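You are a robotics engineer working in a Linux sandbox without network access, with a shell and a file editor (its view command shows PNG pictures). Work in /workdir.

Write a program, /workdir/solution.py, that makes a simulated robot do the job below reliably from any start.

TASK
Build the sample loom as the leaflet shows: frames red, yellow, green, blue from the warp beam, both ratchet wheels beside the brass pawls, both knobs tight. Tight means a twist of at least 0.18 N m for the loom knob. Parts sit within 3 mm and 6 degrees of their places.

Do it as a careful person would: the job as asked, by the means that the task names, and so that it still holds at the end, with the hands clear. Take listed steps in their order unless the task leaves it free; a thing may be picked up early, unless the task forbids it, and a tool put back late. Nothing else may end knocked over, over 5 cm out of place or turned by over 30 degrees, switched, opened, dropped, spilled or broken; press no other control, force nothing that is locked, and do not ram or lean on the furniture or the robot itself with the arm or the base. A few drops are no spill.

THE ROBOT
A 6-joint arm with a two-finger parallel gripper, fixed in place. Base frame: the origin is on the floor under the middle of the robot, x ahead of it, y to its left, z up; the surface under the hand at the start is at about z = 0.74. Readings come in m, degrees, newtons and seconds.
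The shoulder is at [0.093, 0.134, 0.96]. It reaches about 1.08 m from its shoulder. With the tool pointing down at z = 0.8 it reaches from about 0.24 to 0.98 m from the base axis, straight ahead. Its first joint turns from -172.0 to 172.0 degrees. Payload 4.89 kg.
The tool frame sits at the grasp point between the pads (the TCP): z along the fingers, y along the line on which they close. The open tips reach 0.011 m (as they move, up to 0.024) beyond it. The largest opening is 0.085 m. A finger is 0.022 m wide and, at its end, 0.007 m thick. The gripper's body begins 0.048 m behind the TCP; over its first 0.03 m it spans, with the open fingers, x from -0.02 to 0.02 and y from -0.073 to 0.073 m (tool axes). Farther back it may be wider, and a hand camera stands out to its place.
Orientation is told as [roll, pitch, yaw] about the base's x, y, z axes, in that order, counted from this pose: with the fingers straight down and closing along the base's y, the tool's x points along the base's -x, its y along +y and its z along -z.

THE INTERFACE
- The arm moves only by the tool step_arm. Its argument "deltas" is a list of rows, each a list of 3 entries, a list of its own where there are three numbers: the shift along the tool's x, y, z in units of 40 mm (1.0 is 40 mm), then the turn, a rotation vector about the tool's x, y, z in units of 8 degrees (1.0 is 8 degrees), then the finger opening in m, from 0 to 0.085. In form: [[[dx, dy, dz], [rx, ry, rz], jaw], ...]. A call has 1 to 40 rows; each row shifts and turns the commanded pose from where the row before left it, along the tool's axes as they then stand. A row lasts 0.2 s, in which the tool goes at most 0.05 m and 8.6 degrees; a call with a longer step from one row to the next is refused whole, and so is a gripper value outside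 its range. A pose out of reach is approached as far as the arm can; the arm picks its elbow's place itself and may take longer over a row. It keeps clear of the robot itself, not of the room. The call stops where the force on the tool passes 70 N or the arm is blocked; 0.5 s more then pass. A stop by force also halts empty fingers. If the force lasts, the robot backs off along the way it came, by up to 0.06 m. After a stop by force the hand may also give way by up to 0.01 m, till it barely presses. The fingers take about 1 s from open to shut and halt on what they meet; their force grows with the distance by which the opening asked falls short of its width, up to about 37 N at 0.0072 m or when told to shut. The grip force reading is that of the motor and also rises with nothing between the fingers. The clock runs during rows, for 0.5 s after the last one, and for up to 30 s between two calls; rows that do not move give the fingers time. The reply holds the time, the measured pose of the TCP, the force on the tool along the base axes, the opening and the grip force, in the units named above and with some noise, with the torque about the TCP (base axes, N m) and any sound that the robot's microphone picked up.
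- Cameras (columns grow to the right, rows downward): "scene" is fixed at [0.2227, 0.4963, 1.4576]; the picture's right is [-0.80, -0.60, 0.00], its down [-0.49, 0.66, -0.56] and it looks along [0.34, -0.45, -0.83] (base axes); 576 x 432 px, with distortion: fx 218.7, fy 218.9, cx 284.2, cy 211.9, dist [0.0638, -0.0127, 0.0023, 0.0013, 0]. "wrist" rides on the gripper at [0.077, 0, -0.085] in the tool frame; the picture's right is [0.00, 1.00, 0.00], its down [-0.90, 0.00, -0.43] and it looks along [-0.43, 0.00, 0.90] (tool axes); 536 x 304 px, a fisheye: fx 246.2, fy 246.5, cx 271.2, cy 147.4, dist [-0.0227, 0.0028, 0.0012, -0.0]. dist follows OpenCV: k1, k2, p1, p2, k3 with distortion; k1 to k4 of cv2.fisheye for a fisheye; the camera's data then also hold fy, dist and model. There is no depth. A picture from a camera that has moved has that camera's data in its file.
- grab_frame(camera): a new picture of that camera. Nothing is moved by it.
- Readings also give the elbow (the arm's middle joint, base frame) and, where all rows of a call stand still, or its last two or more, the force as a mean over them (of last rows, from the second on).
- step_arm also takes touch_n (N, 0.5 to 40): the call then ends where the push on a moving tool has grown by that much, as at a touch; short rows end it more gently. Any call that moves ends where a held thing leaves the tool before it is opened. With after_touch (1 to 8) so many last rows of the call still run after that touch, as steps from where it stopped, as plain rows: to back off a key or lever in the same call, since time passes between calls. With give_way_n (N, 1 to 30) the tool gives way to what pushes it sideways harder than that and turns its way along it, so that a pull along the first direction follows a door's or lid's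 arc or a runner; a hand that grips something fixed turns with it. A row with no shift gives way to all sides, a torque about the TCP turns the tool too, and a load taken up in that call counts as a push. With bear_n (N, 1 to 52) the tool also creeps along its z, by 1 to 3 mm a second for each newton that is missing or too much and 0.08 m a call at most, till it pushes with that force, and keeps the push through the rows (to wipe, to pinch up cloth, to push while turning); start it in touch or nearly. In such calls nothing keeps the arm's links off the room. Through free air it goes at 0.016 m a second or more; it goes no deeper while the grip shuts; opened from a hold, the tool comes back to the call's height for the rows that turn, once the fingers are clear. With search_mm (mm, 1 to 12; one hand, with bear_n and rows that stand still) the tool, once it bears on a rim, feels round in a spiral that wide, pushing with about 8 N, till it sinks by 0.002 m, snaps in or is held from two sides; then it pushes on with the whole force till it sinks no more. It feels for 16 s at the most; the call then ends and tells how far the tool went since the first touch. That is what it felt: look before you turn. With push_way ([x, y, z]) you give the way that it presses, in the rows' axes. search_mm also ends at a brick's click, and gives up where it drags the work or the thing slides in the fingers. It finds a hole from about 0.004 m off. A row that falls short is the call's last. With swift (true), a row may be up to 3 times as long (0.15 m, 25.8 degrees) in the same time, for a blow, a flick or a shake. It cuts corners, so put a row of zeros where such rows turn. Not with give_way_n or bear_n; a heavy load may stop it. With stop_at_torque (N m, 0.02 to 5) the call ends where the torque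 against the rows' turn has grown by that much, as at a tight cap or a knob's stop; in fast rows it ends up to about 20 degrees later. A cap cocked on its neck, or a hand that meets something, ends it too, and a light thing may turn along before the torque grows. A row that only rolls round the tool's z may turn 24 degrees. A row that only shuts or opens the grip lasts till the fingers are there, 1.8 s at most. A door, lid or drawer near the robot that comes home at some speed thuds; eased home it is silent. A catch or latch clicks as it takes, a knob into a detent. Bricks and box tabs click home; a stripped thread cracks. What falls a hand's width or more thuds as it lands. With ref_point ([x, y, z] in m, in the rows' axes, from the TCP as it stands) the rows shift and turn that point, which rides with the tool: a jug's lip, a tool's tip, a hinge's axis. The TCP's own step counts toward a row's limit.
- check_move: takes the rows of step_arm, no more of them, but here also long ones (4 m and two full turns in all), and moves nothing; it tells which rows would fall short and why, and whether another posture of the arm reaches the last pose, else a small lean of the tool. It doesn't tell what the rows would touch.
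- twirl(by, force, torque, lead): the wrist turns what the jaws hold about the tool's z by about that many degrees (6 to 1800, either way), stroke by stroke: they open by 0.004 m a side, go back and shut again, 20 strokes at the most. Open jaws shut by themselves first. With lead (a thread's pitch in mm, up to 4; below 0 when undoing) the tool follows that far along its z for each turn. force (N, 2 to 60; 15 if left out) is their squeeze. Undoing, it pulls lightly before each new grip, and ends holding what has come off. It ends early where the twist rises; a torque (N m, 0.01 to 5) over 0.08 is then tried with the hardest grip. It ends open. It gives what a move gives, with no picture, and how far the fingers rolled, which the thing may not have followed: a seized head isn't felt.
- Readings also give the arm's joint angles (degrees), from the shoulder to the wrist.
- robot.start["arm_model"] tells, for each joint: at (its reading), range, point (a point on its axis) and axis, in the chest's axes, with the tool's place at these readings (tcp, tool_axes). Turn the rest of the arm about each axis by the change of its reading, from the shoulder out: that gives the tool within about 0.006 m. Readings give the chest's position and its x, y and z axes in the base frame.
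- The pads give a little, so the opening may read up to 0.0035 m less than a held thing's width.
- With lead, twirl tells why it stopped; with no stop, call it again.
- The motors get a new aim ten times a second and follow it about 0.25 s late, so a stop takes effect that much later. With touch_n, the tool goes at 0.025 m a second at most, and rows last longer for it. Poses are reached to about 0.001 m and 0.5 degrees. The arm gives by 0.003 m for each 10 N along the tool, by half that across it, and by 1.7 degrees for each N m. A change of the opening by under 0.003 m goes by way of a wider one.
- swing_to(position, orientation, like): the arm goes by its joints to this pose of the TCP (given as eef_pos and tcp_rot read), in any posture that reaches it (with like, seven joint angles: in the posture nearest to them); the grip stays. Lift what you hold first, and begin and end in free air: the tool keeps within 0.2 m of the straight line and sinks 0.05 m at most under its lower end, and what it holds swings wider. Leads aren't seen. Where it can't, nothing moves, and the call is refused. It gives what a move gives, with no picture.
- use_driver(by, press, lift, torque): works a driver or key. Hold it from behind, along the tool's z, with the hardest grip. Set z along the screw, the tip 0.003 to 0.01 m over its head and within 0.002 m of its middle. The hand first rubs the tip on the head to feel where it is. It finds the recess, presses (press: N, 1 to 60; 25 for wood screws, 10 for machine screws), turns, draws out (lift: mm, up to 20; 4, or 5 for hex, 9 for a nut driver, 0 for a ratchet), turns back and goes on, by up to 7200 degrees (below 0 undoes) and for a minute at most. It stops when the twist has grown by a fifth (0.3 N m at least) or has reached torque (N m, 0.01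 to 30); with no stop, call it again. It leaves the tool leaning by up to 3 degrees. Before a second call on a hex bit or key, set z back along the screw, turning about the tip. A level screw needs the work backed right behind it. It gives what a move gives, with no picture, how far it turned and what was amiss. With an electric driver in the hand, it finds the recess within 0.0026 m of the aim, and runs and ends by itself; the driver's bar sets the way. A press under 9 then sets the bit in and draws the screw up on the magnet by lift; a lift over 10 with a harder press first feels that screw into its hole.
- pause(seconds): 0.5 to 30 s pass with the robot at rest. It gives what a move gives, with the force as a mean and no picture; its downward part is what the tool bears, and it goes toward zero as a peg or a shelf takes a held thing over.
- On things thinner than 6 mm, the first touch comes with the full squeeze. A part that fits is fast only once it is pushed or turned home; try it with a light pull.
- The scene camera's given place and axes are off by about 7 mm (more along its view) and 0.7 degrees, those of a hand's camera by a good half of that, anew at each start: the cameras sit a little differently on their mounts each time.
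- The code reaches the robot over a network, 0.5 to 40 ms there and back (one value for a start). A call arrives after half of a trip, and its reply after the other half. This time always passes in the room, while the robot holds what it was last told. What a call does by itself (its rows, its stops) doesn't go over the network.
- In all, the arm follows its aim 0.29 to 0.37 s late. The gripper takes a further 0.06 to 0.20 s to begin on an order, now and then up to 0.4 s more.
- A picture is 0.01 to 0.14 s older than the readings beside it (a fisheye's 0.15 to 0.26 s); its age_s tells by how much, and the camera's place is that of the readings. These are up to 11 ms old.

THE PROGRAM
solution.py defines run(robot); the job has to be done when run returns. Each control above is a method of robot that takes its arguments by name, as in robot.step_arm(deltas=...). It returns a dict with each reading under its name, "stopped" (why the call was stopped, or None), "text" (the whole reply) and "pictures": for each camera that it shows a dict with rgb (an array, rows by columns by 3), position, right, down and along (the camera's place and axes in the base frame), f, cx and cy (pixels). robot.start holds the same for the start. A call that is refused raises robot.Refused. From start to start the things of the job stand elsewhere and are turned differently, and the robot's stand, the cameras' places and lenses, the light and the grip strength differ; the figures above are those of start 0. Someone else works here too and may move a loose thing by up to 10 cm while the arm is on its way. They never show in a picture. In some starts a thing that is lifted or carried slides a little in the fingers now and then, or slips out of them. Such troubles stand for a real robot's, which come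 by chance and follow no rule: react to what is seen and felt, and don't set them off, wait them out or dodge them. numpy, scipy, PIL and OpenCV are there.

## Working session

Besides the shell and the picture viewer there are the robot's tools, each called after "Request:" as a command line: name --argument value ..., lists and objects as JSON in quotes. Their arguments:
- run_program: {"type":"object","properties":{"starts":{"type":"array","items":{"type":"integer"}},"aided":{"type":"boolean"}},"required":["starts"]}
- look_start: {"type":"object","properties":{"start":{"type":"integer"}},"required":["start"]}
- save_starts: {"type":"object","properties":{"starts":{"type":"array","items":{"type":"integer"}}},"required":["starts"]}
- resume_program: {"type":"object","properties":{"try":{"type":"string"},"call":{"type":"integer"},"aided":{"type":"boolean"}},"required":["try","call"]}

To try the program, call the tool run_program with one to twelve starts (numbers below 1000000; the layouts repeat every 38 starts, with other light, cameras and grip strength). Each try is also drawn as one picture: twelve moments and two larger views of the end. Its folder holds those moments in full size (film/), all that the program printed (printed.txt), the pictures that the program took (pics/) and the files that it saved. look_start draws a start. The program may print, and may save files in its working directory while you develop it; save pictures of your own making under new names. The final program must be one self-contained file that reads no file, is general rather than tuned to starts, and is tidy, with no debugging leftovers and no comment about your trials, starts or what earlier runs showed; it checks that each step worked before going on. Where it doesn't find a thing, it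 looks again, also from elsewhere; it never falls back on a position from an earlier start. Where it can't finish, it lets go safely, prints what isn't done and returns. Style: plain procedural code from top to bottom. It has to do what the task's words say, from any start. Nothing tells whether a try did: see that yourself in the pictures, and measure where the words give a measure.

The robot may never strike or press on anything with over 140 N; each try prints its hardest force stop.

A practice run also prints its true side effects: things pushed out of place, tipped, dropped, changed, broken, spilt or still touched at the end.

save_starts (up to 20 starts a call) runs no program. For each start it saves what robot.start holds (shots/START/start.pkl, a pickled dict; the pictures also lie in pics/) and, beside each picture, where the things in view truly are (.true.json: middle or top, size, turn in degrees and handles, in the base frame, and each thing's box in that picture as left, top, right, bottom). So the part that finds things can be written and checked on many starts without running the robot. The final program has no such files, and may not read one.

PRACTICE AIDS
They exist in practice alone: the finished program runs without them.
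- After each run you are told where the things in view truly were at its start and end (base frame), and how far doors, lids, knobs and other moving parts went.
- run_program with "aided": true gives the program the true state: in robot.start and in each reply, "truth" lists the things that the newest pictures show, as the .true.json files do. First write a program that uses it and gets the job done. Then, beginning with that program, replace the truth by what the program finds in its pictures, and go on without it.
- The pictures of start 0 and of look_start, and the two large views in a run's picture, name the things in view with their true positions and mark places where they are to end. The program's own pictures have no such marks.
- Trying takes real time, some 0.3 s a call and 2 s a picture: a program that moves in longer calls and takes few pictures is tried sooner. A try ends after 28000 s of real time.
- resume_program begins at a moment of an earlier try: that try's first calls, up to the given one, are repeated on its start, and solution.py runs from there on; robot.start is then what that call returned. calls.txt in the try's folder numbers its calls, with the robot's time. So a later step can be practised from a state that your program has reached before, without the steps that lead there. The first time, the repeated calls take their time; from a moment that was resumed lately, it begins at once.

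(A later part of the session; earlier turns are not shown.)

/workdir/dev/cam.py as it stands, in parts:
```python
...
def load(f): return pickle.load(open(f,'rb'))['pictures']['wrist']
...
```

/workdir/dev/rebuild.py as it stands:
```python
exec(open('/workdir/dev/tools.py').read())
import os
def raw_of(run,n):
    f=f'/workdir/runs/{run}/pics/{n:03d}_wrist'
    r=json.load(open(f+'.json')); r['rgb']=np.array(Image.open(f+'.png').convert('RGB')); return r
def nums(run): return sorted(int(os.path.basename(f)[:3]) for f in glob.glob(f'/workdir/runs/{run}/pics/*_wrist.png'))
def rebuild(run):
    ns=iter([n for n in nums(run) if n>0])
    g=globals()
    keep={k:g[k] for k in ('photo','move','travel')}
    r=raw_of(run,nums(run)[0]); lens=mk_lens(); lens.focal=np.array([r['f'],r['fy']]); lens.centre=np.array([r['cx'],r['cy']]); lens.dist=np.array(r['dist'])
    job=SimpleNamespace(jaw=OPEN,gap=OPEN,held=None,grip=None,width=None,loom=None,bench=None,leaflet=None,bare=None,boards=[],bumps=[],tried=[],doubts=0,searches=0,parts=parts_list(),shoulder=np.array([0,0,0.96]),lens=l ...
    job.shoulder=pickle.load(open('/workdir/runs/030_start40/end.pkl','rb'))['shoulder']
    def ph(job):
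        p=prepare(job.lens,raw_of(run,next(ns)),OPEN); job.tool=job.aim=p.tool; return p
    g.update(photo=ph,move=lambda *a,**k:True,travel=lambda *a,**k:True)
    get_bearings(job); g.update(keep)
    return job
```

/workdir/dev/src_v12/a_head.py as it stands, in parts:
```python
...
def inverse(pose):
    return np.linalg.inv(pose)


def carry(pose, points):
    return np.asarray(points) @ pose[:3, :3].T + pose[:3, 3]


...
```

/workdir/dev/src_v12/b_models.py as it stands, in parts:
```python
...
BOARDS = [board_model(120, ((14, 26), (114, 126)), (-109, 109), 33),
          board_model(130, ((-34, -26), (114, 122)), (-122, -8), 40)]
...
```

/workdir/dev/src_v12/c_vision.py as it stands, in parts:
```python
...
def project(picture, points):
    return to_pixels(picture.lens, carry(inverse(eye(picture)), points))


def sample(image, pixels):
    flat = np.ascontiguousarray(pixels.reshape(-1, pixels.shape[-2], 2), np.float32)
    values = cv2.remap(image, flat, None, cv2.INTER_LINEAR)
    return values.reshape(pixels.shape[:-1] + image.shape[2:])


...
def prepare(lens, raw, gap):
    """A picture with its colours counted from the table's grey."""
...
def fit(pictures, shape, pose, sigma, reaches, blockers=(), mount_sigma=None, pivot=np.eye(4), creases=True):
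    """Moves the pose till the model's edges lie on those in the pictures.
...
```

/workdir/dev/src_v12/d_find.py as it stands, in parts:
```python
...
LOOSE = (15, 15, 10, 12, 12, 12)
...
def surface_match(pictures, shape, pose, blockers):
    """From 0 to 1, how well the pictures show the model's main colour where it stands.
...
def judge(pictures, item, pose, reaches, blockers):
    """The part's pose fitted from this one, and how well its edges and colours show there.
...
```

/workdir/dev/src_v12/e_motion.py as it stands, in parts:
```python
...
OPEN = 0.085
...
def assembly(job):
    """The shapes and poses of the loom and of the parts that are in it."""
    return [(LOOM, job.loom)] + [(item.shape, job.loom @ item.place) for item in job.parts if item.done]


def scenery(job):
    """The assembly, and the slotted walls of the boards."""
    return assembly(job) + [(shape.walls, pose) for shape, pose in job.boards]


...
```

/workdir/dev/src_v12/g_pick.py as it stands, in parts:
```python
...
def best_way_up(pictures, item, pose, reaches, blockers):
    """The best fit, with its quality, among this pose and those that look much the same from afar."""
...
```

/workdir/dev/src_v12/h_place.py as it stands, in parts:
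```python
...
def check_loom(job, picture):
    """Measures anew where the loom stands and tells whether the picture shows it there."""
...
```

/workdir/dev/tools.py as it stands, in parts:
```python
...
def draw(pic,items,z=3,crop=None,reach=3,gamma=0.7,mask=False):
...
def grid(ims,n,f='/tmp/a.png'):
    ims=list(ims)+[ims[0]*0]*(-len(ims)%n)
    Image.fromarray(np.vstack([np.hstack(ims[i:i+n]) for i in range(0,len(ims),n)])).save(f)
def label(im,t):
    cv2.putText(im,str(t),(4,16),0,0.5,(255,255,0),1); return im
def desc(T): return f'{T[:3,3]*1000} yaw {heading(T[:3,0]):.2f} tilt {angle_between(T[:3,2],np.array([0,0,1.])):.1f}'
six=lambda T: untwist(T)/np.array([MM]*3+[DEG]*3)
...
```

```bash
cd /workdir; cat src/c_vision.py; grep -n "def surface_match" -B45 -A22 src/d_find.py
```

```text
# ---------------------------------------------------------------- pictures

def tip_reach(gap):
    """How far the finger tips reach beyond the TCP at this opening."""
    return np.sqrt(0.0571 ** 2 - (gap / 2 - 0.0049) ** 2) - 0.0325


def camera_pose(raw):
    pose = shift(*raw["position"])
    pose[:3, :3] = Rotation.from_matrix(np.stack([raw["right"], raw["down"], raw["along"]], axis=1)).as_matrix()
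    return pose


def to_pixels(lens, points):
    """Where points in the camera's frame show in the fisheye picture."""
    radius = np.hypot(points[..., 0], points[..., 1]) + 1e-12
    angle = np.arctan2(radius, points[..., 2])
    square, k = angle * angle, lens.dist
    scale = angle * (1 + square * (k[0] + square * (k[1] + square * (k[2] + square * k[3])))) / radius
    return points[..., :2] * scale[..., None] * lens.focal + lens.centre


def eye(picture):
    """The camera's true pose: the given one, corrected by the calibration of its mount."""
    return picture.given @ picture.lens.correction


def project(picture, points):
    return to_pixels(picture.lens, carry(inverse(eye(picture)), points))


def sample(image, pixels):
    flat = np.ascontiguousarray(pixels.reshape(-1, pixels.shape[-2], 2), np.float32)
    values = cv2.remap(image, flat, None, cv2.INTER_LINEAR)
    return values.reshape(pixels.shape[:-1] + image.shape[2:])


def free_view(lens, gap, shape):
    """1 where the picture shows the room, 0 on the fingers and outside the lens's circle."""
    free = np.zeros(shape, np.uint8)
    cv2.circle(free, (shape[1] // 2, shape[0] // 2), shape[1] // 2 - 8, 1, -1)
    free[:2] = free[-24:] = 0
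    tip, pad = tip_reach(gap), gap / 2
    slices = [(0.011, pad, pad + 0.0075, tip), (0.011, pad, pad + 0.008, tip - 0.03),
              (0.0145, pad, pad + 0.027, tip - 0.034), (0.02, pad, pad + 0.034, tip - 0.05),
              (0.02, 0.0, pad + 0.034, -0.048), (0.02, 0.0, 0.075, -0.07)]
    hand, to_camera = np.zeros(shape, np.uint8), inverse(lens.mount @ lens.correction)
    for side in (1, -1):
        for pair in zip(slices, slices[1:]):
            corners = [(x, side * y, z) for half, inner, outer, z in pair
                       for x in (half, -half) for y in (inner, outer)]
            pixels = to_pixels(lens, carry(to_camera, corners))
            cv2.fillConvexPoly(hand, cv2.convexHull(pixels.round().astype(np.int32)), 1)
    free[cv2.dilate(hand, np.ones((lens.margin, lens.margin), np.uint8)) > 0] = 0
    slot = [(-0.011, side * (pad - 0.0008), z) for side in (1, -1) for z in (tip, -0.033)]
    if pad > 0.002 and lens.margin < 10:
        cv2.fillConvexPoly(free, cv2.convexHull(to_pixels(lens, carry(to_camera, slot)).round().astype(np.int32)), 1)
    return free.astype(np.float32)


def table_grey(seen, fingers):
    """The commonest of these colours that a grey table may have; the fingers' colour tells the camera's tint."""
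    few, usual = seen[::25], np.r_[fingers[:2] + [0.01, -0.07], 4.95]
    crowd = (np.abs(few[:, None] - few) < [0.03, 0.03, 0.3]).all(axis=2).mean(axis=1)
    oddness = (((few - usual) / [0.03, 0.04, 0.25]) ** 2).sum(axis=1) / 2
    grey = few[(np.log(crowd) - oddness).argmax()]
    for _ in range(2):
        grey = np.median(seen[(np.abs(seen - grey) < [0.04, 0.04, 0.6]).all(axis=1)], axis=0)
    return grey


def prepare(lens, raw, gap):
    """A picture with its colours counted from the table's grey."""
    rgb = cv2.GaussianBlur(raw["rgb"].astype(np.float32), (0, 0), 0.6)
    logs = np.log(rgb + 4)
    colours = np.dstack([logs[..., 0] - logs[..., 1], logs[..., 2] - logs[..., 1], logs[..., 1]])
    free = free_view(lens, gap, rgb.shape[:2])
    given, seen = camera_pose(raw), colours[::3, ::3][free[::3, ::3] > 0]
    if len(lens.greys) < 9:
        fingers = [(x, side * (gap / 2 + y), z) for side in (1, -1) for x in (0, 0.005, 0.01)
                   for y in np.linspace(0.006, 0.018, 4) for z in np.linspace(-0.035, -0.018, 4)]
        fingers = sample(colours, to_pixels(lens, carry(inverse(lens.mount), fingers)))
        lens.greys.append(table_grey(seen, np.median(fingers, axis=0)))
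    grey = np.median(lens.greys, axis=0)
    near = (np.abs(seen - grey) < [0.04, 0.04, 0.6]).all(axis=1)
    if near.mean() > 0.03:
        grey[2] = (grey[2] + np.median(seen[near, 2])) / 2
    return SimpleNamespace(lens=lens, rgb=rgb, colours=(colours - grey).astype(np.float32), free=free,
                           given=given, tool=given @ inverse(lens.mount))


def likeness(colours, index):
    """From 0 to 1, how much these colours look like the listed colour with this index."""
    distance = (((colours - COLOUR_MEAN[index]) / COLOUR_SPREAD[index]) ** 2).sum(axis=-1)
    return 1 / (1 + (distance / 2.5) ** 2)


# ---------------------------------------------------------------- fitting models to pictures

def cast(solids, origin, rays):
    """For each ray: the distance to the first solid, its colour and a number for the face that is hit."""
    depth = np.full(len(rays), np.inf)
    colour, face = np.zeros(len(rays), int), np.full(len(rays), -1)
    rays = np.where(np.abs(rays) < 1e-9, 1e-9, rays).T.copy()
    for solid in solids:
        one, other = (solid.low - origin)[:, None] / rays, (solid.high - origin)[:, None] / rays
        enter, leave = np.minimum(one, other), np.maximum(one, other)
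        if solid.axis >= 0:
            across = [axis for axis in range(3) if axis != solid.axis]
            offset = (origin - (solid.low + solid.high) / 2)[across]
            radius = (solid.high - solid.low)[across[0]] / 2
            a, b = (rays[across] ** 2).sum(axis=0), offset @ rays[across]
            square = b * b - a * (offset @ offset - radius ** 2)
            root = np.where(square > 0, np.sqrt(np.abs(square)), -1.0)
            enter[across], leave[across] = (-b - root) / a, (-b + root) / a
        near = enter.max(axis=0)
        hit = (near < leave.min(axis=0)) & (near > 0) & (near < depth)
        depth[hit], colour[hit], face[hit] = near[hit], solid.colour, enter[:, hit].argmax(axis=0)
    return depth, colour, face


def unhidden(pose, origin, rays, distance, blockers):
    """For each ray in the frame of this pose, whether it gets this far before it meets one of these things."""
    free = np.ones(len(rays), bool)
    for shape, other in blockers:
        change = inverse(other) @ pose
        free &= cast(shape.solids, carry(change, origin), rays @ change[:3, :3].T)[0] > distance - 2 * MM
    return free


def outlines(shape, origin):
    """The model's edge points, with those along which its cylinders turn away from this viewpoint."""
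    points, tangents = [shape.points], [shape.tangents]
    for solid in shape.solids:
        if solid.axis >= 0:
            middle, half = (solid.low + solid.high) / 2, (solid.high - solid.low) / 2
            axis, radius = np.eye(3)[solid.axis], half[(solid.axis + 1) % 3]
            outward = (origin - middle) * (1 - axis)
            cosine = radius / (np.linalg.norm(outward) + 1e-9)
            if cosine < 1:
                count = max(2, round(2 * half[solid.axis] / shape.spacing))
                line = middle + ((np.arange(count) + 0.5) / count * 2 - 1)[:, None] * axis * half
                for sine in np.sqrt(1 - cosine ** 2) * np.array([1, -1]):
                    points.append(line + radius * (cosine * unit(outward) + sine * np.cross(axis, unit(outward))))
                    tangents.append(np.tile(axis, (count, 1)))
    return np.vstack(points), np.vstack(tangents)


def visible_edges(picture, shape, pose, blockers=(), creases=True):
    """The edge points that this picture should show, with the colours on their two sides."""
    to_camera = inverse(eye(picture)) @ pose
    origin = inverse(to_camera)[:3, 3]
    points, tangents = outlines(shape, origin)
    sight = points - origin
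    distance = np.linalg.norm(sight, axis=1)
    across = np.cross(tangents, unit(sight))
    keep = np.linalg.norm(across, axis=1) > 0.05
    across = unit(across) * distance[:, None] / picture.lens.focal[0]
    for pixels in (-3, 3):
        keep &= sample(picture.free, to_pixels(picture.lens, carry(to_camera, points + pixels * across))) > 0.99
    points, tangents, sight, distance, across = (values[keep] for values in (points, tangents, sight, distance, across))
    rays = np.vstack([unit(sight + pixels * across) for pixels in (0, -0.3, 0.3, -2, 2)])
    depth, colour, face = (part.reshape(5, -1) for part in cast(shape.solids, origin, rays))
    depth = np.minimum(depth, 9.0)
    keep = depth[0] > distance - 0.7 * MM
    keep &= (colour[1] != colour[2]) | ((face[1] != face[2]) | (np.abs(depth[1] - depth[2]) > 5 * MM)) & creases
    for near, far in ((1, 3), (2, 4)):
        keep &= (colour[near] == colour[far]) & ((face[near] == face[far]) | (not creases))
    keep &= unhidden(pose, origin, rays, np.tile(distance, 5), blockers).reshape(5, -1).all(axis=0)
    return SimpleNamespace(points=points[keep], tangents=tangents[keep], across=across[keep], sides=colour[1:3, keep])


def match_edges(picture, edges, pose, reach):
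    """Looks across each edge point, up to reach pixels far, for the step in colour that suits it."""
    to_camera = inverse(eye(picture)) @ pose
    pixels, ahead, aside = (to_pixels(picture.lens, carry(to_camera, edges.points + step))
                            for step in (0, edges.tangents * 1e-4, edges.across))
    along = unit(ahead - pixels)
    normal = along[:, ::-1] * [1, -1]
    normal *= np.sign(((aside - pixels) * normal).sum(axis=1))[:, None]
    steps = np.arange(-2 * reach - 5, 2 * reach + 6) / 2
    line = pixels[:, None] + steps[None, :, None] * normal[:, None]
    rgb, colours = (sum(sample(image, line + k * along[:, None]) for k in (-1, 0, 1)) / 3
                    for image in (picture.rgb, picture.colours))
    free = sample(picture.free, line) > 0.99
    slope = np.linalg.norm(rgb[:, 2:] - rgb[:, :-2], axis=2)
    left, here, right = slope[:, 3:-5], slope[:, 4:-4], slope[:, 5:-3]
    contrast = np.linalg.norm((colours[:, 8:-2] - colours[:, 2:-8]) * [2.5, 2.5, 1], axis=2)
    score = contrast / (contrast + 0.25) * ((here >= left) & (here > right) & free[:, 10:] & free[:, :-10])
    first, second = edges.sides[0][:, None], edges.sides[1][:, None]
    before, after = colours[:, :-10], colours[:, 10:]
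    score *= (0.1 + 0.9 * likeness(before, first)) * (0.1 + 0.9 * likeness(after, second))
    score *= 1 - 0.5 * np.where(first == 0, likeness(before, second), np.where(second == 0, likeness(after, first), 0))
    best = (score / (1 + (steps[5:-5] / reach) ** 2)).argmax(axis=1)
    left, here, right, score = (values[np.arange(len(best)), best] for values in (left, here, right, score))
    offset = steps[5:-5][best] + np.clip(0.25 * (right - left) / (2 * here - left - right + 1e-6), -0.5, 0.5)
    return SimpleNamespace(points=edges.points, normal=normal, offset=offset, score=score,
                           target=((pixels * normal).sum(axis=1) + offset))


def misfit(lens, to_camera, match):
    return (to_pixels(lens, carry(to_camera, match.points)) * match.normal).sum(axis=1) - match.target


def fit(pictures, shape, pose, sigma, reaches, blockers=(), mount_sigma=None, pivot=np.eye(4), creases=True):
    """Moves the pose till the model's edges lie on those in the pictures.

    sigma is how far the pose may be from the given one, in mm and degrees along the axes of the pivot, a frame
    in the model. With mount_sigma the camera's mount is calibrated too. Returns the pose and, from 0 to 1, how well
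    the pictures bear it out.
    """
    lens, first = pictures[0].lens, pose
    sigma = np.r_[sigma, mount_sigma] if mount_sigma else np.array(sigma)
    sigma = sigma * np.resize([MM] * 3 + [DEG] * 3, len(sigma))
    nudges = [pivot @ twist(step) @ inverse(pivot) for step in np.eye(6) * 1e-5]
    quality = 0.0
    for reach in reaches:
        views = [(picture, visible_edges(picture, shape, pose, blockers, creases)) for picture in pictures]
        views = [(picture, match_edges(picture, edges, pose, reach)) for picture, edges in views if len(edges.points)]
        scores = np.concatenate([[]] + [match.score for _, match in views])
        if len(scores) < 8:
            return pose, 0.0
        for scale in np.array([0.6, 0.35, 0.2, 0.2]) * max(reach, 2.5):
            errors, slopes = [], []
            for picture, match in views:
                to_camera = inverse(eye(picture)) @ pose
                moved = [to_camera @ nudge for nudge in nudges]
                moved += [inverse(nudge) @ to_camera for nudge in nudges if mount_sigma]
                errors.append(misfit(lens, to_camera, match))
                slopes.append(np.stack([misfit(lens, other, match) - errors[-1] for other in moved], axis=1) / 1e-5)
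            errors, slopes = np.concatenate(errors), np.vstack(slopes)
            weights = scores / (1 + (errors / scale) ** 2) ** 2 / scale ** 2 * 0.5
            away = np.r_[untwist(inverse(first @ pivot) @ pose @ pivot), untwist(lens.correction)][:len(sigma)]
            step = -np.linalg.solve(slopes.T @ (slopes * weights[:, None]) + np.diag(sigma ** -2),
                                    slopes.T @ (errors * weights) + away / sigma ** 2)
            pose = pose @ pivot @ twist(step[:6]) @ inverse(pivot)
            if mount_sigma:
                lens.correction = lens.correction @ twist(step[6:])
        quality = np.mean(np.minimum(scores / 0.4, 1) / (1 + (errors / 0.9) ** 4))
    return pose, float(quality)


153-
154-def find_leaflet(pictures, bench, blockers):
155-    """The pose of the leaflet's sheet, or None."""
156-    x, y = np.meshgrid(np.linspace(-0.2, 0.2, 9), (0.008, 0.05, 0.1))
157-    inner = np.c_[x.ravel(), y.ravel(), 0 * x.ravel()]
158-    outer = np.array([(x, -0.015, 0) for x in np.linspace(-0.2, 0.2, 9)]
159-                     + [(x, y, 0) for x in (-0.23, 0.23) for y in (0.01, 0.05, 0.1)])
160-    marks = carry(turn("x", LEAFLET_SLOPE), np.vstack([inner, outer]))
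161-    feet = grid_points(bench @ shift(y=0.5), (0.9, 0.4), 0.012).reshape(-1, 1, 3)
162-    images = [np.clip(picture.colours[..., 2], 0, 0.6) for picture in pictures]
163-    best = -1, None
164-    for yaw in np.arange(-30, 31, 4):
165-        spin = (bench @ turn("z", yaw))[:3, :3]
166-        light, _ = top_view(pictures, images, feet + marks @ spin.T)
167-        score = light[:, :len(inner)].mean(axis=1) - light[:, len(inner):].mean(axis=1)
168-        if score.max() > best[0]:
169-            best = score.max(), shift(*feet[score.argmax(), 0] - bench[:3, 3]) @ bench @ turn("z", yaw)
170-    sheet = best[1] @ turn("x", LEAFLET_SLOPE)
171-    pose, quality = fit(pictures, LEAFLET, sheet, (15, 8, 15, 1, 3, 3), (12, 8, 4), blockers)
172-    return pose if quality > 0.15 else None
173-
174-
175-def find_boards(pictures, bench, blockers):
176-    """The shapes and poses of the boards on which the parts are laid out."""
177-    boards, plane = [], bench @ shift(0, BENCH_DEPTH / 2, PLATE * MM)
178-    for spot in likely_poses(pictures, COLOUR_NAMES.index("board"), (0.25, 0.3), plane, (BENCH_LENGTH, BENCH_DEPTH),
179-                             0.006, 6, blockers, rim=0.02):
180-        if len(boards) == len(BOARDS) or any(np.linalg.norm((pose - spot)[:3, 3]) < 0.22 for _, pose in boards):
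181-            continue
182-        near = sorted(pictures, key=lambda picture: np.linalg.norm((eye(picture) - spot)[:3, 3]))[:4]
183-        guesses = [raised(spot, -PLATE * MM) @ turn("z", spin) for spin in range(0, 360, 90)]
184-        fits = [(shape, *fit(near, shape, guess, FLAT, (14, 8, 5, 3, 2), blockers))
185-                for shape in BOARDS for guess in guesses]
186-        shape, pose, quality = max(fits, key=lambda result: result[2] + 0.02 * result[1][:3, 0] @ bench[:3, 0])
187-        boards += [(shape, pose)] * (quality > 0.3)
188-    return boards
189-
190-
191-def map_bare_table(pictures, bench):
192-    """A map of the bench: its points, and for each whether the table is bare there."""
193-    points = grid_points(bench @ shift(y=BENCH_DEPTH / 2), (BENCH_LENGTH, BENCH_DEPTH), MAP_CELL)
194-    like, seen = top_view(pictures, [likeness(p.colours, COLOUR_NAMES.index("table")) for p in pictures], points)
195-    return points, (cv2.medianBlur(like, 5) > 0.5) & seen
196-
197-
198:def surface_match(pictures, shape, pose, blockers):
199-    """From 0 to 1, how well the pictures show the model's main colour where it stands.
200-
201-    It tells little where another thing of that colour lies behind.
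202-    """
203-    main, total, weights = shape.solids[0].colour, 0.0, 0.0
204-    for picture in pictures:
205-        origin = carry(inverse(pose), eye(picture)[:3, 3])
206-        rays = unit(np.vstack([(s.low + s.high + (s.high - s.low) * SCATTER) / 2 for s in shape.solids]) - origin)
207-        depth, colour, _ = cast(shape.solids, origin, rays)
208-        keep = np.isfinite(depth) & (colour == main) & unhidden(pose, origin, rays, depth, blockers)
209-        if keep.any():
210-            pixels = project(picture, carry(pose, origin + rays[keep] * depth[keep, None]))
211-            weight = (sample(picture.free, pixels) > 0.99) * (0.05 + sample(open_view(picture, blockers, main), pixels))
212-            total, weights = total + weight @ likeness(sample(picture.colours, pixels), main), weights + weight.sum()
213-    return float(total / (weights + 0.5))
214-
215-
216-def clearest(pictures, point, count, blockers):
217-    """The nearest pictures that show this point."""
218-    showing = [p for p in pictures if sample(open_view(p, blockers), project(p, [point]))[0] > 0.99]
219-    return sorted(showing, key=lambda picture: np.linalg.norm(eye(picture)[:3, 3] - point))[:count]
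220-
```

```bash
cd /workdir; export OMP_NUM_THREADS=1
cat > dev/t2034b.py <<'E'
exec(open('/workdir/dev/rebuild.py').read())
run='033_start2034'; job=pickle.load(open(f'dev/jobs/{run}.pkl','rb')); job.boards=[(BOARDS[i],p) for i,p in job.boards]
for p in job.parts[:6]: p.done=True
it=job.parts[6]; P={n:prepare(job.lens,raw_of(run,n),OPEN) for n in (208,210,213,215,217,219)}
print(np.median(job.lens.greys,axis=0))
for ns in ((208,210),(208,),(210,),(213,215,217)):
    ps=[P[n] for n in ns]; p,q=fit(ps,it.shape,it.pose,LOOSE,(16,10,6,3,2),scenery(job)); p2,q2=fit(ps,it.shape,it.pose,LOOSE,(3,2),scenery(job))
    print(ns,desc(p),round(q,2),round(surface_match(ps,it.shape,p,scenery(job)),2),'|',desc(p2),round(q2,2),round(surface_match(ps,it.shape,p2,scenery(job)),2),'| judge',round(judge(ps,it,it.pose,(16,10,6,3,2),scenery(job))[1],2))
for n in (208,210,215):
    pts=carry(it.pose,[(x,0,it.half[2]) for x in np.linspace(-.04,.04,9)]); print(n,np.median(sample(P[n].colours,project(P[n],pts)),axis=0))
ims=[label(draw(P[n],[(it.shape,it.pose)],z=2,crop=(520,480)),n) for n in (208,210,215)]
ims+=[label(cv2.resize(draw(P[n],[],z=2)[:,200:860],(520,480)),n) for n in (208,210,215)]
grid(ims,3)
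E
python3 dev/t2034b.py; sed -n 1,45p src/b_models.py; grep -n "def frame_model" -A12 src/b_models.py; sed -n 163,195p src/b_models.py
```

```text
[ 0.03 -0.12  4.89]
(208, 210) [ 865.75 -144.69  784.7 ] yaw -45.02 tilt 0.3 0.49 0.52 | [ 865.75 -144.69  784.71] yaw -45.01 tilt 0.3 0.49 0.52 | judge 0.4
(208,) [ 865.49 -144.88  783.77] yaw -44.89 tilt 0.4 0.37 0.5 | [ 865.49 -144.86  783.85] yaw -44.90 tilt 0.4 0.37 0.5 | judge 0.26
(210,) [ 865.92 -144.86  784.7 ] yaw -44.99 tilt 0.3 0.74 0.55 | [ 865.93 -144.84  784.73] yaw -44.97 tilt 0.3 0.74 0.55 | judge 0.52
(213, 215, 217) [ 865.79 -144.68  785.17] yaw -45.18 tilt 0.5 0.45 0.5 | [ 865.74 -144.64  785.2 ] yaw -45.19 tilt 0.4 0.46 0.5 | judge 0.32
208 [-0.04  0.1  -0.92]
210 [-0.06  0.11 -0.87]
215 [-0.06  0.12 -0.66]
# ---------------------------------------------------------------- models

# A colour is log(red / green), log(blue / green) and log(green), each counted from the table's grey:
# first its usual value, then how far it strays. "any" stands for whatever lies behind a thing.
COLOURS = {
    "any": ((0, 0, 0), (99, 99, 99)),
    "wood": ((0.27, -0.33, -0.15), (0.11, 0.15, 0.8)),
    "walnut": ((0.21, -0.07, -0.65), (0.10, 0.11, 0.45)),
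    "yarn": ((-0.14, 0.37, -0.7), (0.10, 0.15, 0.5)),
    "red": ((0.70, -0.02, -0.65), (0.22, 0.13, 0.6)),
    "yellow": ((0.16, -0.65, 0.1), (0.11, 0.30, 0.6)),
    "green": ((-0.35, -0.24, -0.25), (0.15, 0.15, 0.6)),
    "blue": ((-0.27, 0.46, -0.5), (0.14, 0.17, 0.6)),
    "black": ((0.03, 0.05, -0.9), (0.07, 0.08, 0.42)),
    "knob": ((0.08, 0.04, -0.8), (0.07, 0.08, 0.5)),
    "brass": ((0.17, -0.45, -0.4), (0.12, 0.25, 0.8)),
    "steel": ((0.03, 0.0, 0.0), (0.15, 0.2, 1.5)),
    "hole": ((0.2, -0.15, -1.2), (0.4, 0.4, 1.2)),
    "board": ((-0.10, 0.16, -0.25), (0.06, 0.08, 0.5)),
    "paper": ((0.0, 0.03, 0.55), (0.10, 0.12, 0.3)),
    "table": ((0.0, 0.0, -0.05), (0.05, 0.06, 0.45)),
}
COLOUR_NAMES = list(COLOURS)
COLOUR_MEAN = np.array([COLOURS[name][0] for name in COLOUR_NAMES], np.float32)
COLOUR_SPREAD = np.array([COLOURS[name][1] for name in COLOUR_NAMES], np.float32)


def box(x, y, z, colour, axis=-1):
    """A box between these limits; with an axis, the cylinder along it that fills the box."""
    limits = np.sort(np.array([x, y, z], float), axis=1) * MM
    return SimpleNamespace(low=limits[:, 0], high=limits[:, 1], colour=COLOUR_NAMES.index(colour), axis=axis)


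def rod(x, diameter, colour):
    return box(x, (-diameter / 2, diameter / 2), (-diameter / 2, diameter / 2), colour, axis=0)


def peg(x, y, z, diameter, colour):
    return box((x - diameter / 2, x + diameter / 2), (y - diameter / 2, y + diameter / 2), z, colour, axis=2)


def model(solids, spacing, fewest=2):
    """The solids with points along their edges and rims, and the edges' directions there."""
    points, tangents = [], []
    for solid in solids:
102:def frame_model(height, colour):
103-    """Two bars and two posts; the notches where they meet stand for the bevelled corners."""
104-    top = height / 2
105-    bars = [box((-62.4, 62.4), (-4, 4), (side * top, side * (top - 10.3)), colour) for side in (1, -1)]
106-    posts = [box((side * 64.7, side * 54.7), (-4, 4), (2.3 - top, top - 2.3), colour) for side in (1, -1)]
107-    return model(bars + posts, 3, 12)
108-
109-
110-def bar_model(width, height, colour):
111-    holes = [peg(x, 0, (-height / 2 - 0.05, height / 2 + 0.05), 7.4, "hole") for x in (-74, 74)]
112-    return model([box((-86, 86), (-width / 2, width / 2), (-height / 2, height / 2), colour)] + holes, 2.5)
113-
114-
def parts_list():
    """The parts in the leaflet's order."""
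    beam = bar_model(22, 18, "wood")
    knob = model([peg(0, 0, (-4, 9), 27.3, "knob"), peg(0, 0, (-9, -4), 18, "knob"),
                  peg(0, 0, (-9.05, 9.05), 7.4, "hole")], 1.5)
    return [part("warp beam", "roller", roller_model(rod((-49.5, 49.5), 41.3, "yarn")), -100, 44.8, 18),
            part("take-up roller", "roller", roller_model(), 102.6, 44.8, 18),
            part("red heddle frame", "frame", frame_model(80, "red"), -45, 71.8, 85),
            part("yellow heddle frame", "frame", frame_model(80, "yellow"), -25, 71.8, 85),
            part("green heddle frame", "frame", frame_model(80, "green"), -5, 71.8, 85),
            part("blue heddle frame", "frame", frame_model(80, "blue"), 15, 71.8, 85),
            part("reed", "frame", frame_model(64, "black"), 63, 63.8, 65),
            part("reed rail", "bar", bar_model(20, 16, "walnut"), 63, 105.4, 12),
            part("back cross beam", "bar", beam, -140, 90.8, 12),
            part("front cross beam", "bar", beam, 140, 90.8, 12),
            part("castle board", "bar", bar_model(50, 12, "wood"), -15, 123.8, 18),
            part("first knob", "knob", knob, -15, 138.8, 6, y=74),
            part("second knob", "knob", knob, -15, 138.8, 6, y=-74)]


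LOOM = loom_model()
LOOM_BULK = model([box((-153, 153), (-86, 84), (0, 60), "wood")]
                  + [box(x, (side * 56, side * 84), (0, top), "wood") for side in (1, -1)
                     for x, top in (((-63, 33), 118), ((50, 76), 108), ((128, 153), 92), ((-153, -128), 92))], 20)
PLATE = 9
BOARDS = [board_model(120, ((14, 26), (114, 126)), (-109, 109), 33),
          board_model(130, ((-34, -26), (114, 122)), (-122, -8), 40)]
LEAFLET = model([box((-210, 210), (0, 310), (-3, 0), "paper")], 10)
LEAFLET_BULK = model([box((-210, 210), (0, 310), (-150, 5), "any")], 200)
LEAFLET_SLOPE = 59
BENCH_LENGTH, BENCH_DEPTH = 1.32, 0.78
```

View /tmp/a.png

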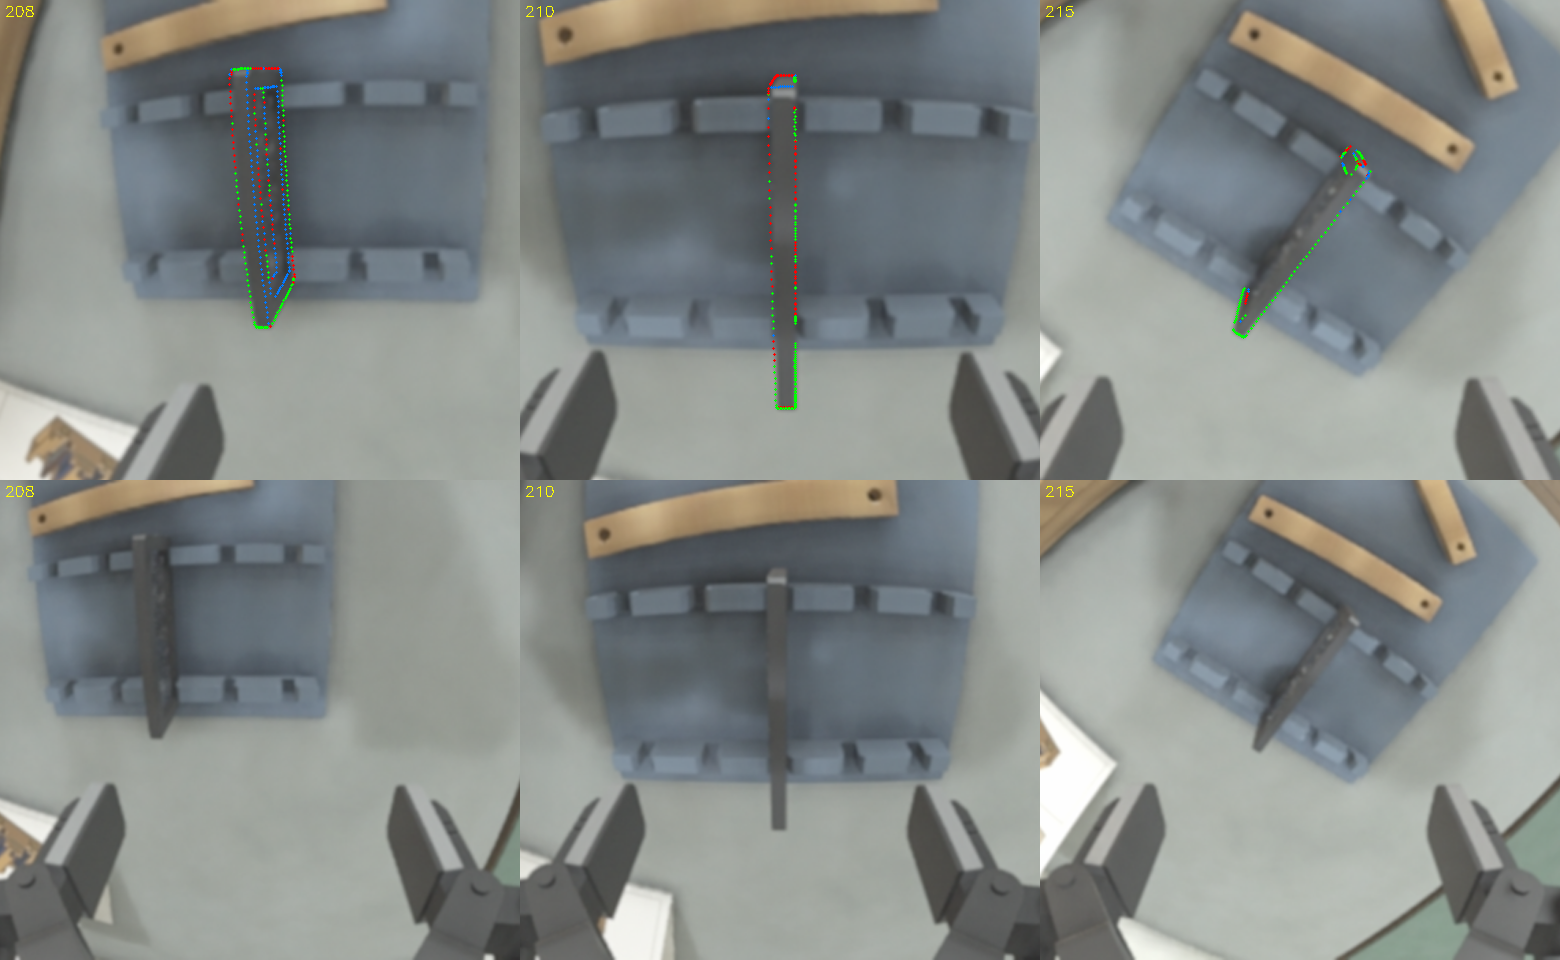

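```bash
cd /workdir; ls runs/033_start2004/pics | wc -l; ls runs/033_start2004/pics | sort -n | sed -n 60,90p | tr '\n' ' '; echo; ls runs/033_start2004/pics | sort -n | tail -5; sed -n 428,480p runs/033_start2004/calls.txt | tr '\n' ';'
```

```text
544
085_wrist.png 087_wrist.json 087_wrist.png 098_wrist.json 098_wrist.png 102_wrist.json 102_wrist.png 104_wrist.json 104_wrist.png 107_wrist.json 107_wrist.png 111_wrist.json 111_wrist.png 114_wrist.json 114_wrist.png 116_wrist.json 116_wrist.png 127_wrist.json 127_wrist.png 131_wrist.json 131_wrist.png 133_wrist.json 133_wrist.png 135_wrist.json 135_wrist.png 137_wrist.json 137_wrist.png 140_wrist.json 140_wrist.png 142_wrist.json 142_wrist.png 
1022_wrist.png
1031_wrist.json
1031_wrist.png
1039_wrist.json
1039_wrist.png
428 884.4 s step_arm;429 884.4 s grab_frame;430 887.6 s step_arm;431 889.1 s step_arm;432 889.1 s grab_frame;433 891.3 s step_arm;434 897.1 s step_arm;435 897.1 s grab_frame;436 898.5 s step_arm;437 898.5 s grab_frame;438 900.0 s step_arm;439 903.6 s step_arm;440 905.3 s step_arm;441 958.5 s twirl;442 959.6 s step_arm;443 1013.2 s twirl;444 1014.3 s step_arm;445 1065.2 s twirl;446 1077.9 s twirl;447 1079.5 s step_arm;448 1082.0 s step_arm;449 1082.0 s grab_frame;450 1083.8 s step_arm;451 1085.7 s step_arm;452 1085.7 s grab_frame;453 1087.4 s step_arm;454 1087.5 s grab_frame;455 1093.3 s step_arm;456 1093.4 s grab_frame;457 1096.9 s step_arm;458 1096.9 s grab_frame;459 1100.5 s step_arm;460 1100.5 s grab_frame;461 1132.4 s step_arm;462 1132.4 s grab_frame;463 1134.3 s step_arm;464 1134.3 s grab_frame;465 1164.7 s step_arm;466 1164.7 s grab_frame;467 1166.4 s step_arm;468 1166.4 s grab_frame;469 1196.3 s step_arm;470 1196.3 s grab_frame;471 1198.0 s step_arm;472 1198.1 s grab_frame;473 1230.7 s step_arm;474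 1230.7 s grab_frame;475 1233.3 s step_arm;476 1233.3 s grab_frame;477 1235.6 s step_arm;478 1235.7 s grab_frame;479 1238.0 s step_arm;480 1238.0 s grab_frame;
```

```bash
cd /workdir; export OMP_NUM_THREADS=1
sed -i "s/int(os.path.basename(f)\[:3\])/int(os.path.basename(f).split('_')[0])/" dev/rebuild.py
cat >> dev/rebuild.py <<'E'
def load_job(run):
    f=f'/workdir/dev/jobs/{run}.pkl'
    if not os.path.exists(f):
        job=rebuild(run); j=SimpleNamespace(**vars(job)); j.boards=[([b is s for b in BOARDS].index(True),p) for s,p in job.boards]; pickle.dump(j,open(f,'wb'))
    job=pickle.load(open(f,'rb')); job.boards=[(BOARDS[i],p) for i,p in job.boards]; return job
def by_call(run):
    calls=[l.split() for l in open(f'/workdir/runs/{run}/calls.txt') if l[0].isdigit()]
    return dict(zip([int(c[0]) for c in calls if 'grab_frame' in c[3]],[n for n in nums(run) if n>0])),[int(c[0]) for c in calls if 'twirl' in c[3]]
E
cat > dev/t2004b.py <<'E'
exec(open('/workdir/dev/rebuild.py').read())
run='033_start2034'; job=load_job(run); print(np.array(job.lens.greys))
for n in (208,210,215):
    p=prepare(job.lens,raw_of(run,n),OPEN); print(n,'table',np.median(p.colours[240:270,250:290].reshape(-1,3),axis=0),'board',np.median(p.colours[90:120,290:320].reshape(-1,3),axis=0))
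ims=[label(cv2.resize(raw_of(run,n)['rgb'],(400,300)),n) for n in nums(run)[1:9:2]]
run='033_start2004'; job=load_job(run); C,_=by_call(run); print(np.array(job.lens.greys))
for p in job.parts[:11]: p.done=True
it=job.parts[11]; print(desc(job.loom@it.place))
P={c:prepare(job.lens,raw_of(run,C[c]),0.037 if c==449 else OPEN) for c in (449,452,454,456,458,460,462,464)}
for c,p in P.items():
    ql=check_loom(job,p); place=job.loom@it.place
    pose,q=fit([p],it.shape,place,(3,3,3,1,3,1),(8,5,3,2),assembly(job))
    pts=carry(place,[(0.009*np.cos(a),0.009*np.sin(a),0.009) for a in np.arange(12)])
    print(c,f'loom {ql:.2f} q {q:.2f}',six(inverse(place)@pose),f'surf {surface_match([p],it.shape,place,assembly(job)):.2f}',np.median(sample(p.colours,project(p,pts)),axis=0))
    ims.append(label(draw(p,[(it.shape,place)],z=3,crop=(400,300)),c))
p,q=best_way_up([P[452],P[454]],it,place,(16,10,6,3,2),scenery(job)); print(q,six(inverse(place)@p))
grid(ims,4)
E
python3 dev/t2004b.py
```

```text
[[ 0.04 -0.14  4.93]
 [ 0.03 -0.12  4.75]
 [-0.04 -0.05  4.92]
 [ 0.01 -0.08  4.86]
 [ 0.04 -0.12  4.79]
 [-0.04 -0.05  4.94]
 [ 0.03 -0.11  4.83]
 [ 0.04 -0.13  4.89]
 [ 0.05 -0.14  4.93]]
208 table [-0.08  0.06  0.09] board [-0.16  0.2  -0.36]
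210 table [-0.08  0.06  0.08] board [-0.17  0.22 -0.49]
215 table [-0.08  0.06  0.23] board [-0.15  0.22 -0.45]
[[ 0.1  -0.16  4.89]
 [ 0.1  -0.16  4.99]
 [ 0.1  -0.16  5.09]
 [ 0.11 -0.16  5.11]
 [ 0.1  -0.16  5.13]
 [ 0.11 -0.16  5.18]
 [ 0.09 -0.15  5.3 ]
 [ 0.1  -0.16  5.1 ]
 [ 0.1  -0.16  4.92]]
[ 462.55 -577.52  878.8 ] yaw -127.38 tilt 0.0
449 loom 0.65 q 0.29 [ 0.01 -0.3  -0.89  0.05 -0.49 -0.  ] surf 0.36 [ 0.2  -0.01 -0.87]
452 loom 0.63 q 0.46 [-0.39 -0.11 -0.62  0.02 -0.21  0.  ] surf 0.46 [ 0.17 -0.02 -0.94]
454 loom 0.69 q 0.33 [-0.14 -0.27 -0.85  0.03 -0.14  0.  ] surf 0.36 [ 0.19 -0.02 -0.87]
456 loom 0.63 q 0.41 [-0.06  0.26 -1.01  0.    0.15 -0.  ] surf 0.38 [ 0.19 -0.02 -0.87]
458 loom 0.62 q 0.32 [-0.26 -0.02 -1.05  0.02 -0.21  0.  ] surf 0.35 [ 0.19 -0.02 -0.83]
460 loom 0.60 q 0.66 [-0.28  0.21 -2.1   0.05 -1.96 -0.  ] surf 0.66 [ 0.17  0.01 -0.82]
462 loom 0.51 q 0.00 [ 0.  0.  0. -0.  0. -0.] surf 0.00 [-0.03  0.08 -1.33]
464 loom 0.49 q 0.00 [-0.  0.  0.  0.  0.  0.] surf 0.00 [0. 0. 0.]
0.23554668297009235 [   0.36    0.72   -1.62   -0.      0.   -119.18]
```

View /tmp/a.png

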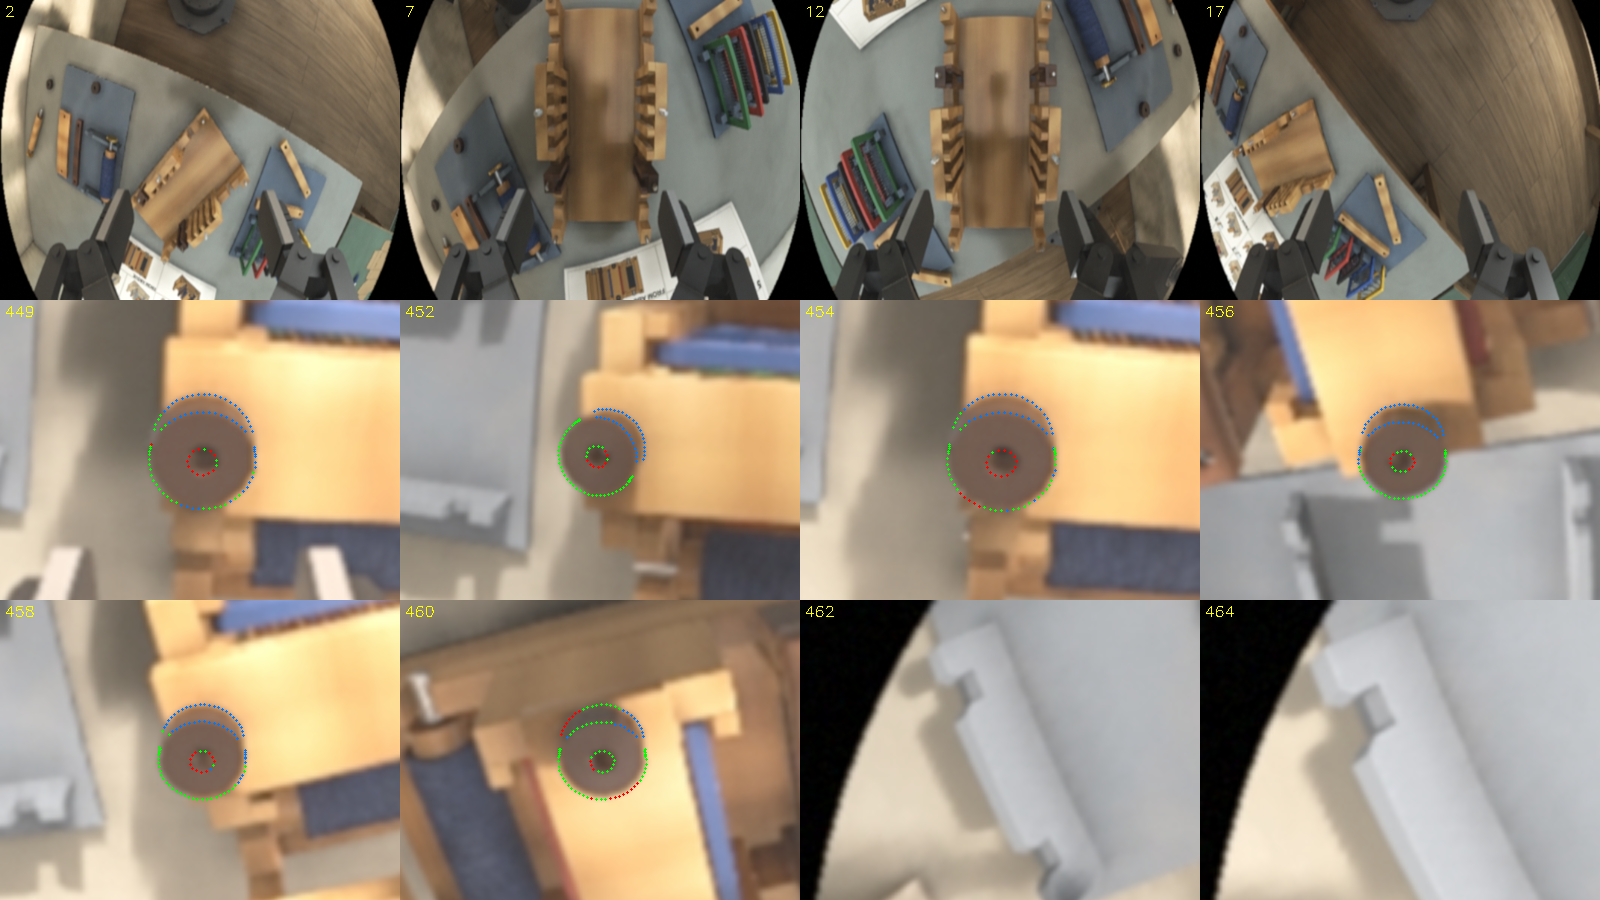

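```bash
cd /workdir; export OMP_NUM_THREADS=1; grep -n "def open_view" -A14 src/d_find.py
python3 - <<'E'
exec(open('/workdir/dev/ed.py').read())
import inspect
print(open('/workdir/dev/ed.py').read())
E
cat dev/z_debug.py | head -70; sed -n 20,50p runs/032_start1140/log.txt
```

```text
15:def open_view(picture, blockers, like=None):
16-    """1 where neither the fingers nor these things show; with a colour, only their pieces that look like it count."""
17-    free = picture.free.copy()
18-    for shape, pose in blockers:
19-        for solid in shape.solids:
20-            if like is not None and likeness(COLOUR_MEAN[solid.colour], like) < 0.25:
21-                continue
22-            inside = ((shape.points > solid.low - 1e-6) & (shape.points < solid.high + 1e-6)).all(axis=1)
23-            seen = carry(inverse(eye(picture)) @ pose, shape.points[inside])
24-            seen = seen[unit(seen)[:, 2] > 0.2]
25-            if len(seen) > 2:
26-                cv2.fillConvexPoly(free, cv2.convexHull(to_pixels(picture.lens, seen).round().astype(np.int32)), 0)
27-    return free
28-
29-
def sub(f,a,b):
    f='/workdir/src/'+f if '/' not in f else f
    s=open(f).read(); assert s.count(a)==1,(f,a,s.count(a)); open(f,'w').write(s.replace(a,b))
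def between(f,a,b,new):
    f='/workdir/src/'+f if '/' not in f else f
    s=open(f).read(); i=s.index(a); j=s.index(b,i) if b else len(s); open(f,'w').write(s[:i]+new+s[j:])



# ---- development wrappers (never part of the final file)
import pickle, time, copy, functools, traceback
np.set_printoptions(precision=2, suppress=True, linewidth=200)
_D = SimpleNamespace(n=0, pics=0, log=None, job=None, truth=None, t0=time.time(), depth=0, drop=None)
def _log(*a):
    if _D.log is None: _D.log = open('log.txt', 'w')
    print(' ' * _D.depth + ' '.join(str(x) for x in a), file=_D.log, flush=True)
def _desc(T): return f'{T[:3,3]*1000} yaw {heading(T[:3,0]):.2f} tilt {angle_between(T[:3,2],UP):.1f}'
def _six(T): return untwist(T) / np.array([MM] * 3 + [DEG] * 3)
class _Robot:
    def __init__(s, r): s.r = r; s.start = r.start; s.Refused = r.Refused
    def __getattr__(s, name):
        f = getattr(s.r, name)
        def g(**k):
            if name == 'step_arm' and _D.drop is not None and _D.job.held and (_D.drop < len(k['deltas'])):
                rows = [[r[0], r[1], r[2] if i < _D.drop else min(_D.job.width + 0.008, .085)] for i, r in enumerate((k['deltas'] + [[[0,0,0],[0,0,0],0]] * 3)[:_D.drop + 3])][:40]
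                _D.drop = None; f(deltas=rows); q = f(deltas=[[[0, 0, 0], [0, 0, 0], 0.0]]); q['stopped'] = 'FORCED DROP'
            else:
                if name == 'step_arm' and _D.drop is not None and _D.job.held: _D.drop -= len(k['deltas'])
                q = f(**k)
            _D.n += 1
            if 'truth' in q: _D.truth = q['truth']
            if name == 'grab_frame': _D.raw = q['pictures']
            elif 'eef_pos' in q:
                o = {a: b for a, b in k.items() if a != 'deltas'}
                _log(f"#{_D.n} {name} rows {len(k.get('deltas', []))} {o} t {q.get('time')} p {np.array(q['eef_pos'])*1000} r {q['tcp_rot']} F {q['contact_force']} T {q['wrist_torque']} gap {q['finger_gap']*1000:.1f} {q['grasp_force']}", q['stopped'] or '',
                     *[l for l in q['text'].split('\n') if 'sound' in l.lower() or 'heard' in l.lower() or name not in ('step_arm', 'pause') and not l.startswith(('time', 'eef', 'tcp', 'contact', 'wrist', 'finger_', 'grasp', 'elbow', 'chest', 'truth'))])
            return q
        return g
def _state(job):
    return dict(boards=[(int(s is BOARDS[1]), p) for s, p in job.boards], loom=job.loom, bench=job.bench, leaflet=job.leaflet, lens=copy.deepcopy(job.lens), held=job.held and job.held.name, grip=job.grip, tool=job.tool, gap=job.gap, jaw=job.jaw,
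                parts={p.name: (p.pose, p.done) for p in job.parts}, call=_D.n, width=job.width, shoulder=job.shoulder)
def _wrap(name, after=None, quiet=False):
    f = globals()[name]
    def g(*a, **k):
        it = [x.name for x in a if hasattr(x, 'kind')]
        if not quiet: _log('>', name, *it); _D.depth += 1
        t = time.process_time()
        try: r = f(*a, **k)
        except Setback as e:
            _log('!! Setback', name, e); raise
        finally:
            if not quiet: _D.depth -= 1
        if after: after(r, *a, **k)
        if time.process_time() - t > 3 and not quiet: _log('<', name, f'cpu {time.process_time()-t:.0f}s')
        return r
    globals()[name] = g
def _photo(r, job):
    _D.pics += 1; r.n = _D.n
    pickle.dump(dict(_state(job), raw=_D.raw['wrist'], truth=_D.truth), open(f'p{_D.n:04d}.pkl', 'wb'))
    _log(f'#{_D.n} photo', *([(t['centre'], t['yaw'], t['tilt']) for t in _D.truth or [] if 'knob' in t['name'] and t['centre'][2] > 0.85]))
def _tr(name, pose):
    name = 'cross beam' if 'cross' in name else 'loom knob' if 'knob' in name else name
    ts = [t for t in _D.truth or [] if t['name'] == name]
    if not ts: return ''
    t = min(ts, key=lambda t: np.linalg.norm(pose[:3, 3] - t['centre']))
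    return f"truth d {(pose[:3,3]-t['centre'])*1000} dyaw {wrap(heading(pose[:3,0])-t['yaw']-(0 if name=='loom frame' else 90)):.1f} tilt {t['tilt']}"
def _place(job, item):
    name = 'cross beam' if 'cross' in item.name else 'loom knob' if 'knob' in item.name else item.name
    ts = [t for t in _D.truth or [] if t['name'] == name]; lo = [t for t in _D.truth or [] if t['name'] == 'loom frame']
    if not ts or not lo: return ''
    t = min(ts, key=lambda t: np.linalg.norm((job.loom @ item.place)[:3, 3] - t['centre']))
    return f"truth d {((np.array(t['centre']) - lo[0]['centre']) @ job.loom[:3, :3] + [0, -.002 * (item.kind != 'roller'), .068] - item.place[:3, 3]) * 1000} tilt {t['tilt']}"
def _judge(r, pictures, item, pose, reaches, *a):
    if reaches[0] != 8 and (item.kind != 'knob' or reaches[0] != 16 or r[1] > 0.55): _log('judge', len(pictures), f'q {r[1]:.2f}', _desc(r[0]), _tr(item.name, r[0]))
_wrap('photo', _photo, True)
_wrap('judge', _judge, True)
_wrap('calibrate', lambda r, job: _log('calib', _six(job.lens.correction), _desc(job.loom), _tr('loom frame', job.loom @ shift(z=.068))))
  > travel
   #13 step_arm rows 8 {} t 30.0 p [ 478.7  -11.6 1080. ] r [0.0, 4.7, -1.4] F [0.5, -0.6, -0.2] T [0.01, 0.02, 0.0] gap 85.4 0.1 
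  #14 photo
  > travel
   #15 step_arm rows 9 {} t 32.4 p [ 409.4 -250.7 1079.4] r [-0.1, 5.0, -31.3] F [-0.6, 0.5, -0.4] T [0.01, 0.01, -0.01] gap 85.4 0.0 
  #16 photo
  > travel
   #17 step_arm rows 7 {} t 34.4 p [ 286.2 -385.6 1079.1] r [-0.2, 5.1, -53.5] F [-0.4, 0.0, 0.9] T [-0.01, 0.0, 0.01] gap 85.4 0.0 
  #18 photo
  > travel
   #19 step_arm rows 7 {} t 36.5 p [ 121.4 -465.5 1080.7] r [0.0, 5.0, -75.2] F [1.4, 0.4, -0.3] T [-0.01, 0.02, 0.0] gap 85.4 0.1 
  #20 photo
  > travel
   #21 step_arm rows 9 {} t 38.9 p [ 313.4 -625.8 1079.8] r [-0.1, 5.2, -63.2] F [-0.5, -0.2, -0.9] T [0.01, 0.04, 0.0] gap 85.4 0.0 
  #22 photo
  > travel
   #23 step_arm rows 9 {} t 41.3 p [ 509.3 -481.5 1080.9] r [0.0, 5.0, -43.4] F [0.1, -0.6, 0.4] T [0.0, 0.01, 0.03] gap 85.4 0.1 
  #24 photo
 > survey_the_back
  > travel
   #25 step_arm rows 10 {} t 45.0 p [ 218.2 -551.6 1080. ] r [0.1, -21.9, -44.7] F [0.3, 0.8, -0.2] T [0.02, -0.02, -0.02] gap 85.4 0.1 
  #26 photo
  > travel
   #27 step_arm rows 9 {} t 47.4 p [ 416.5 -353.7 1081.2] r [-0.1, -21.9, -44.8] F [0.3, -0.2, -0.7] T [0.02, -0.02, 0.01] gap 85.4 0.1 
  #28 photo
  > travel
   #29 step_arm rows 11 {} t 50.2 p [ 663.9 -106.5 1080.4] r [0.1, -21.9, -45.0] F [-0.1, 0.1, -0.5] T [0.01, 0.01, -0.01] gap 85.4 0.0 
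  #30 photo
 > sort_out
 warp beam [ 360.29 -488.3   772.75] yaw -43.70 tilt 0.7
 take-up roller [ 168.72 -559.65  762.5 ] yaw -1.63 tilt 0.6
```

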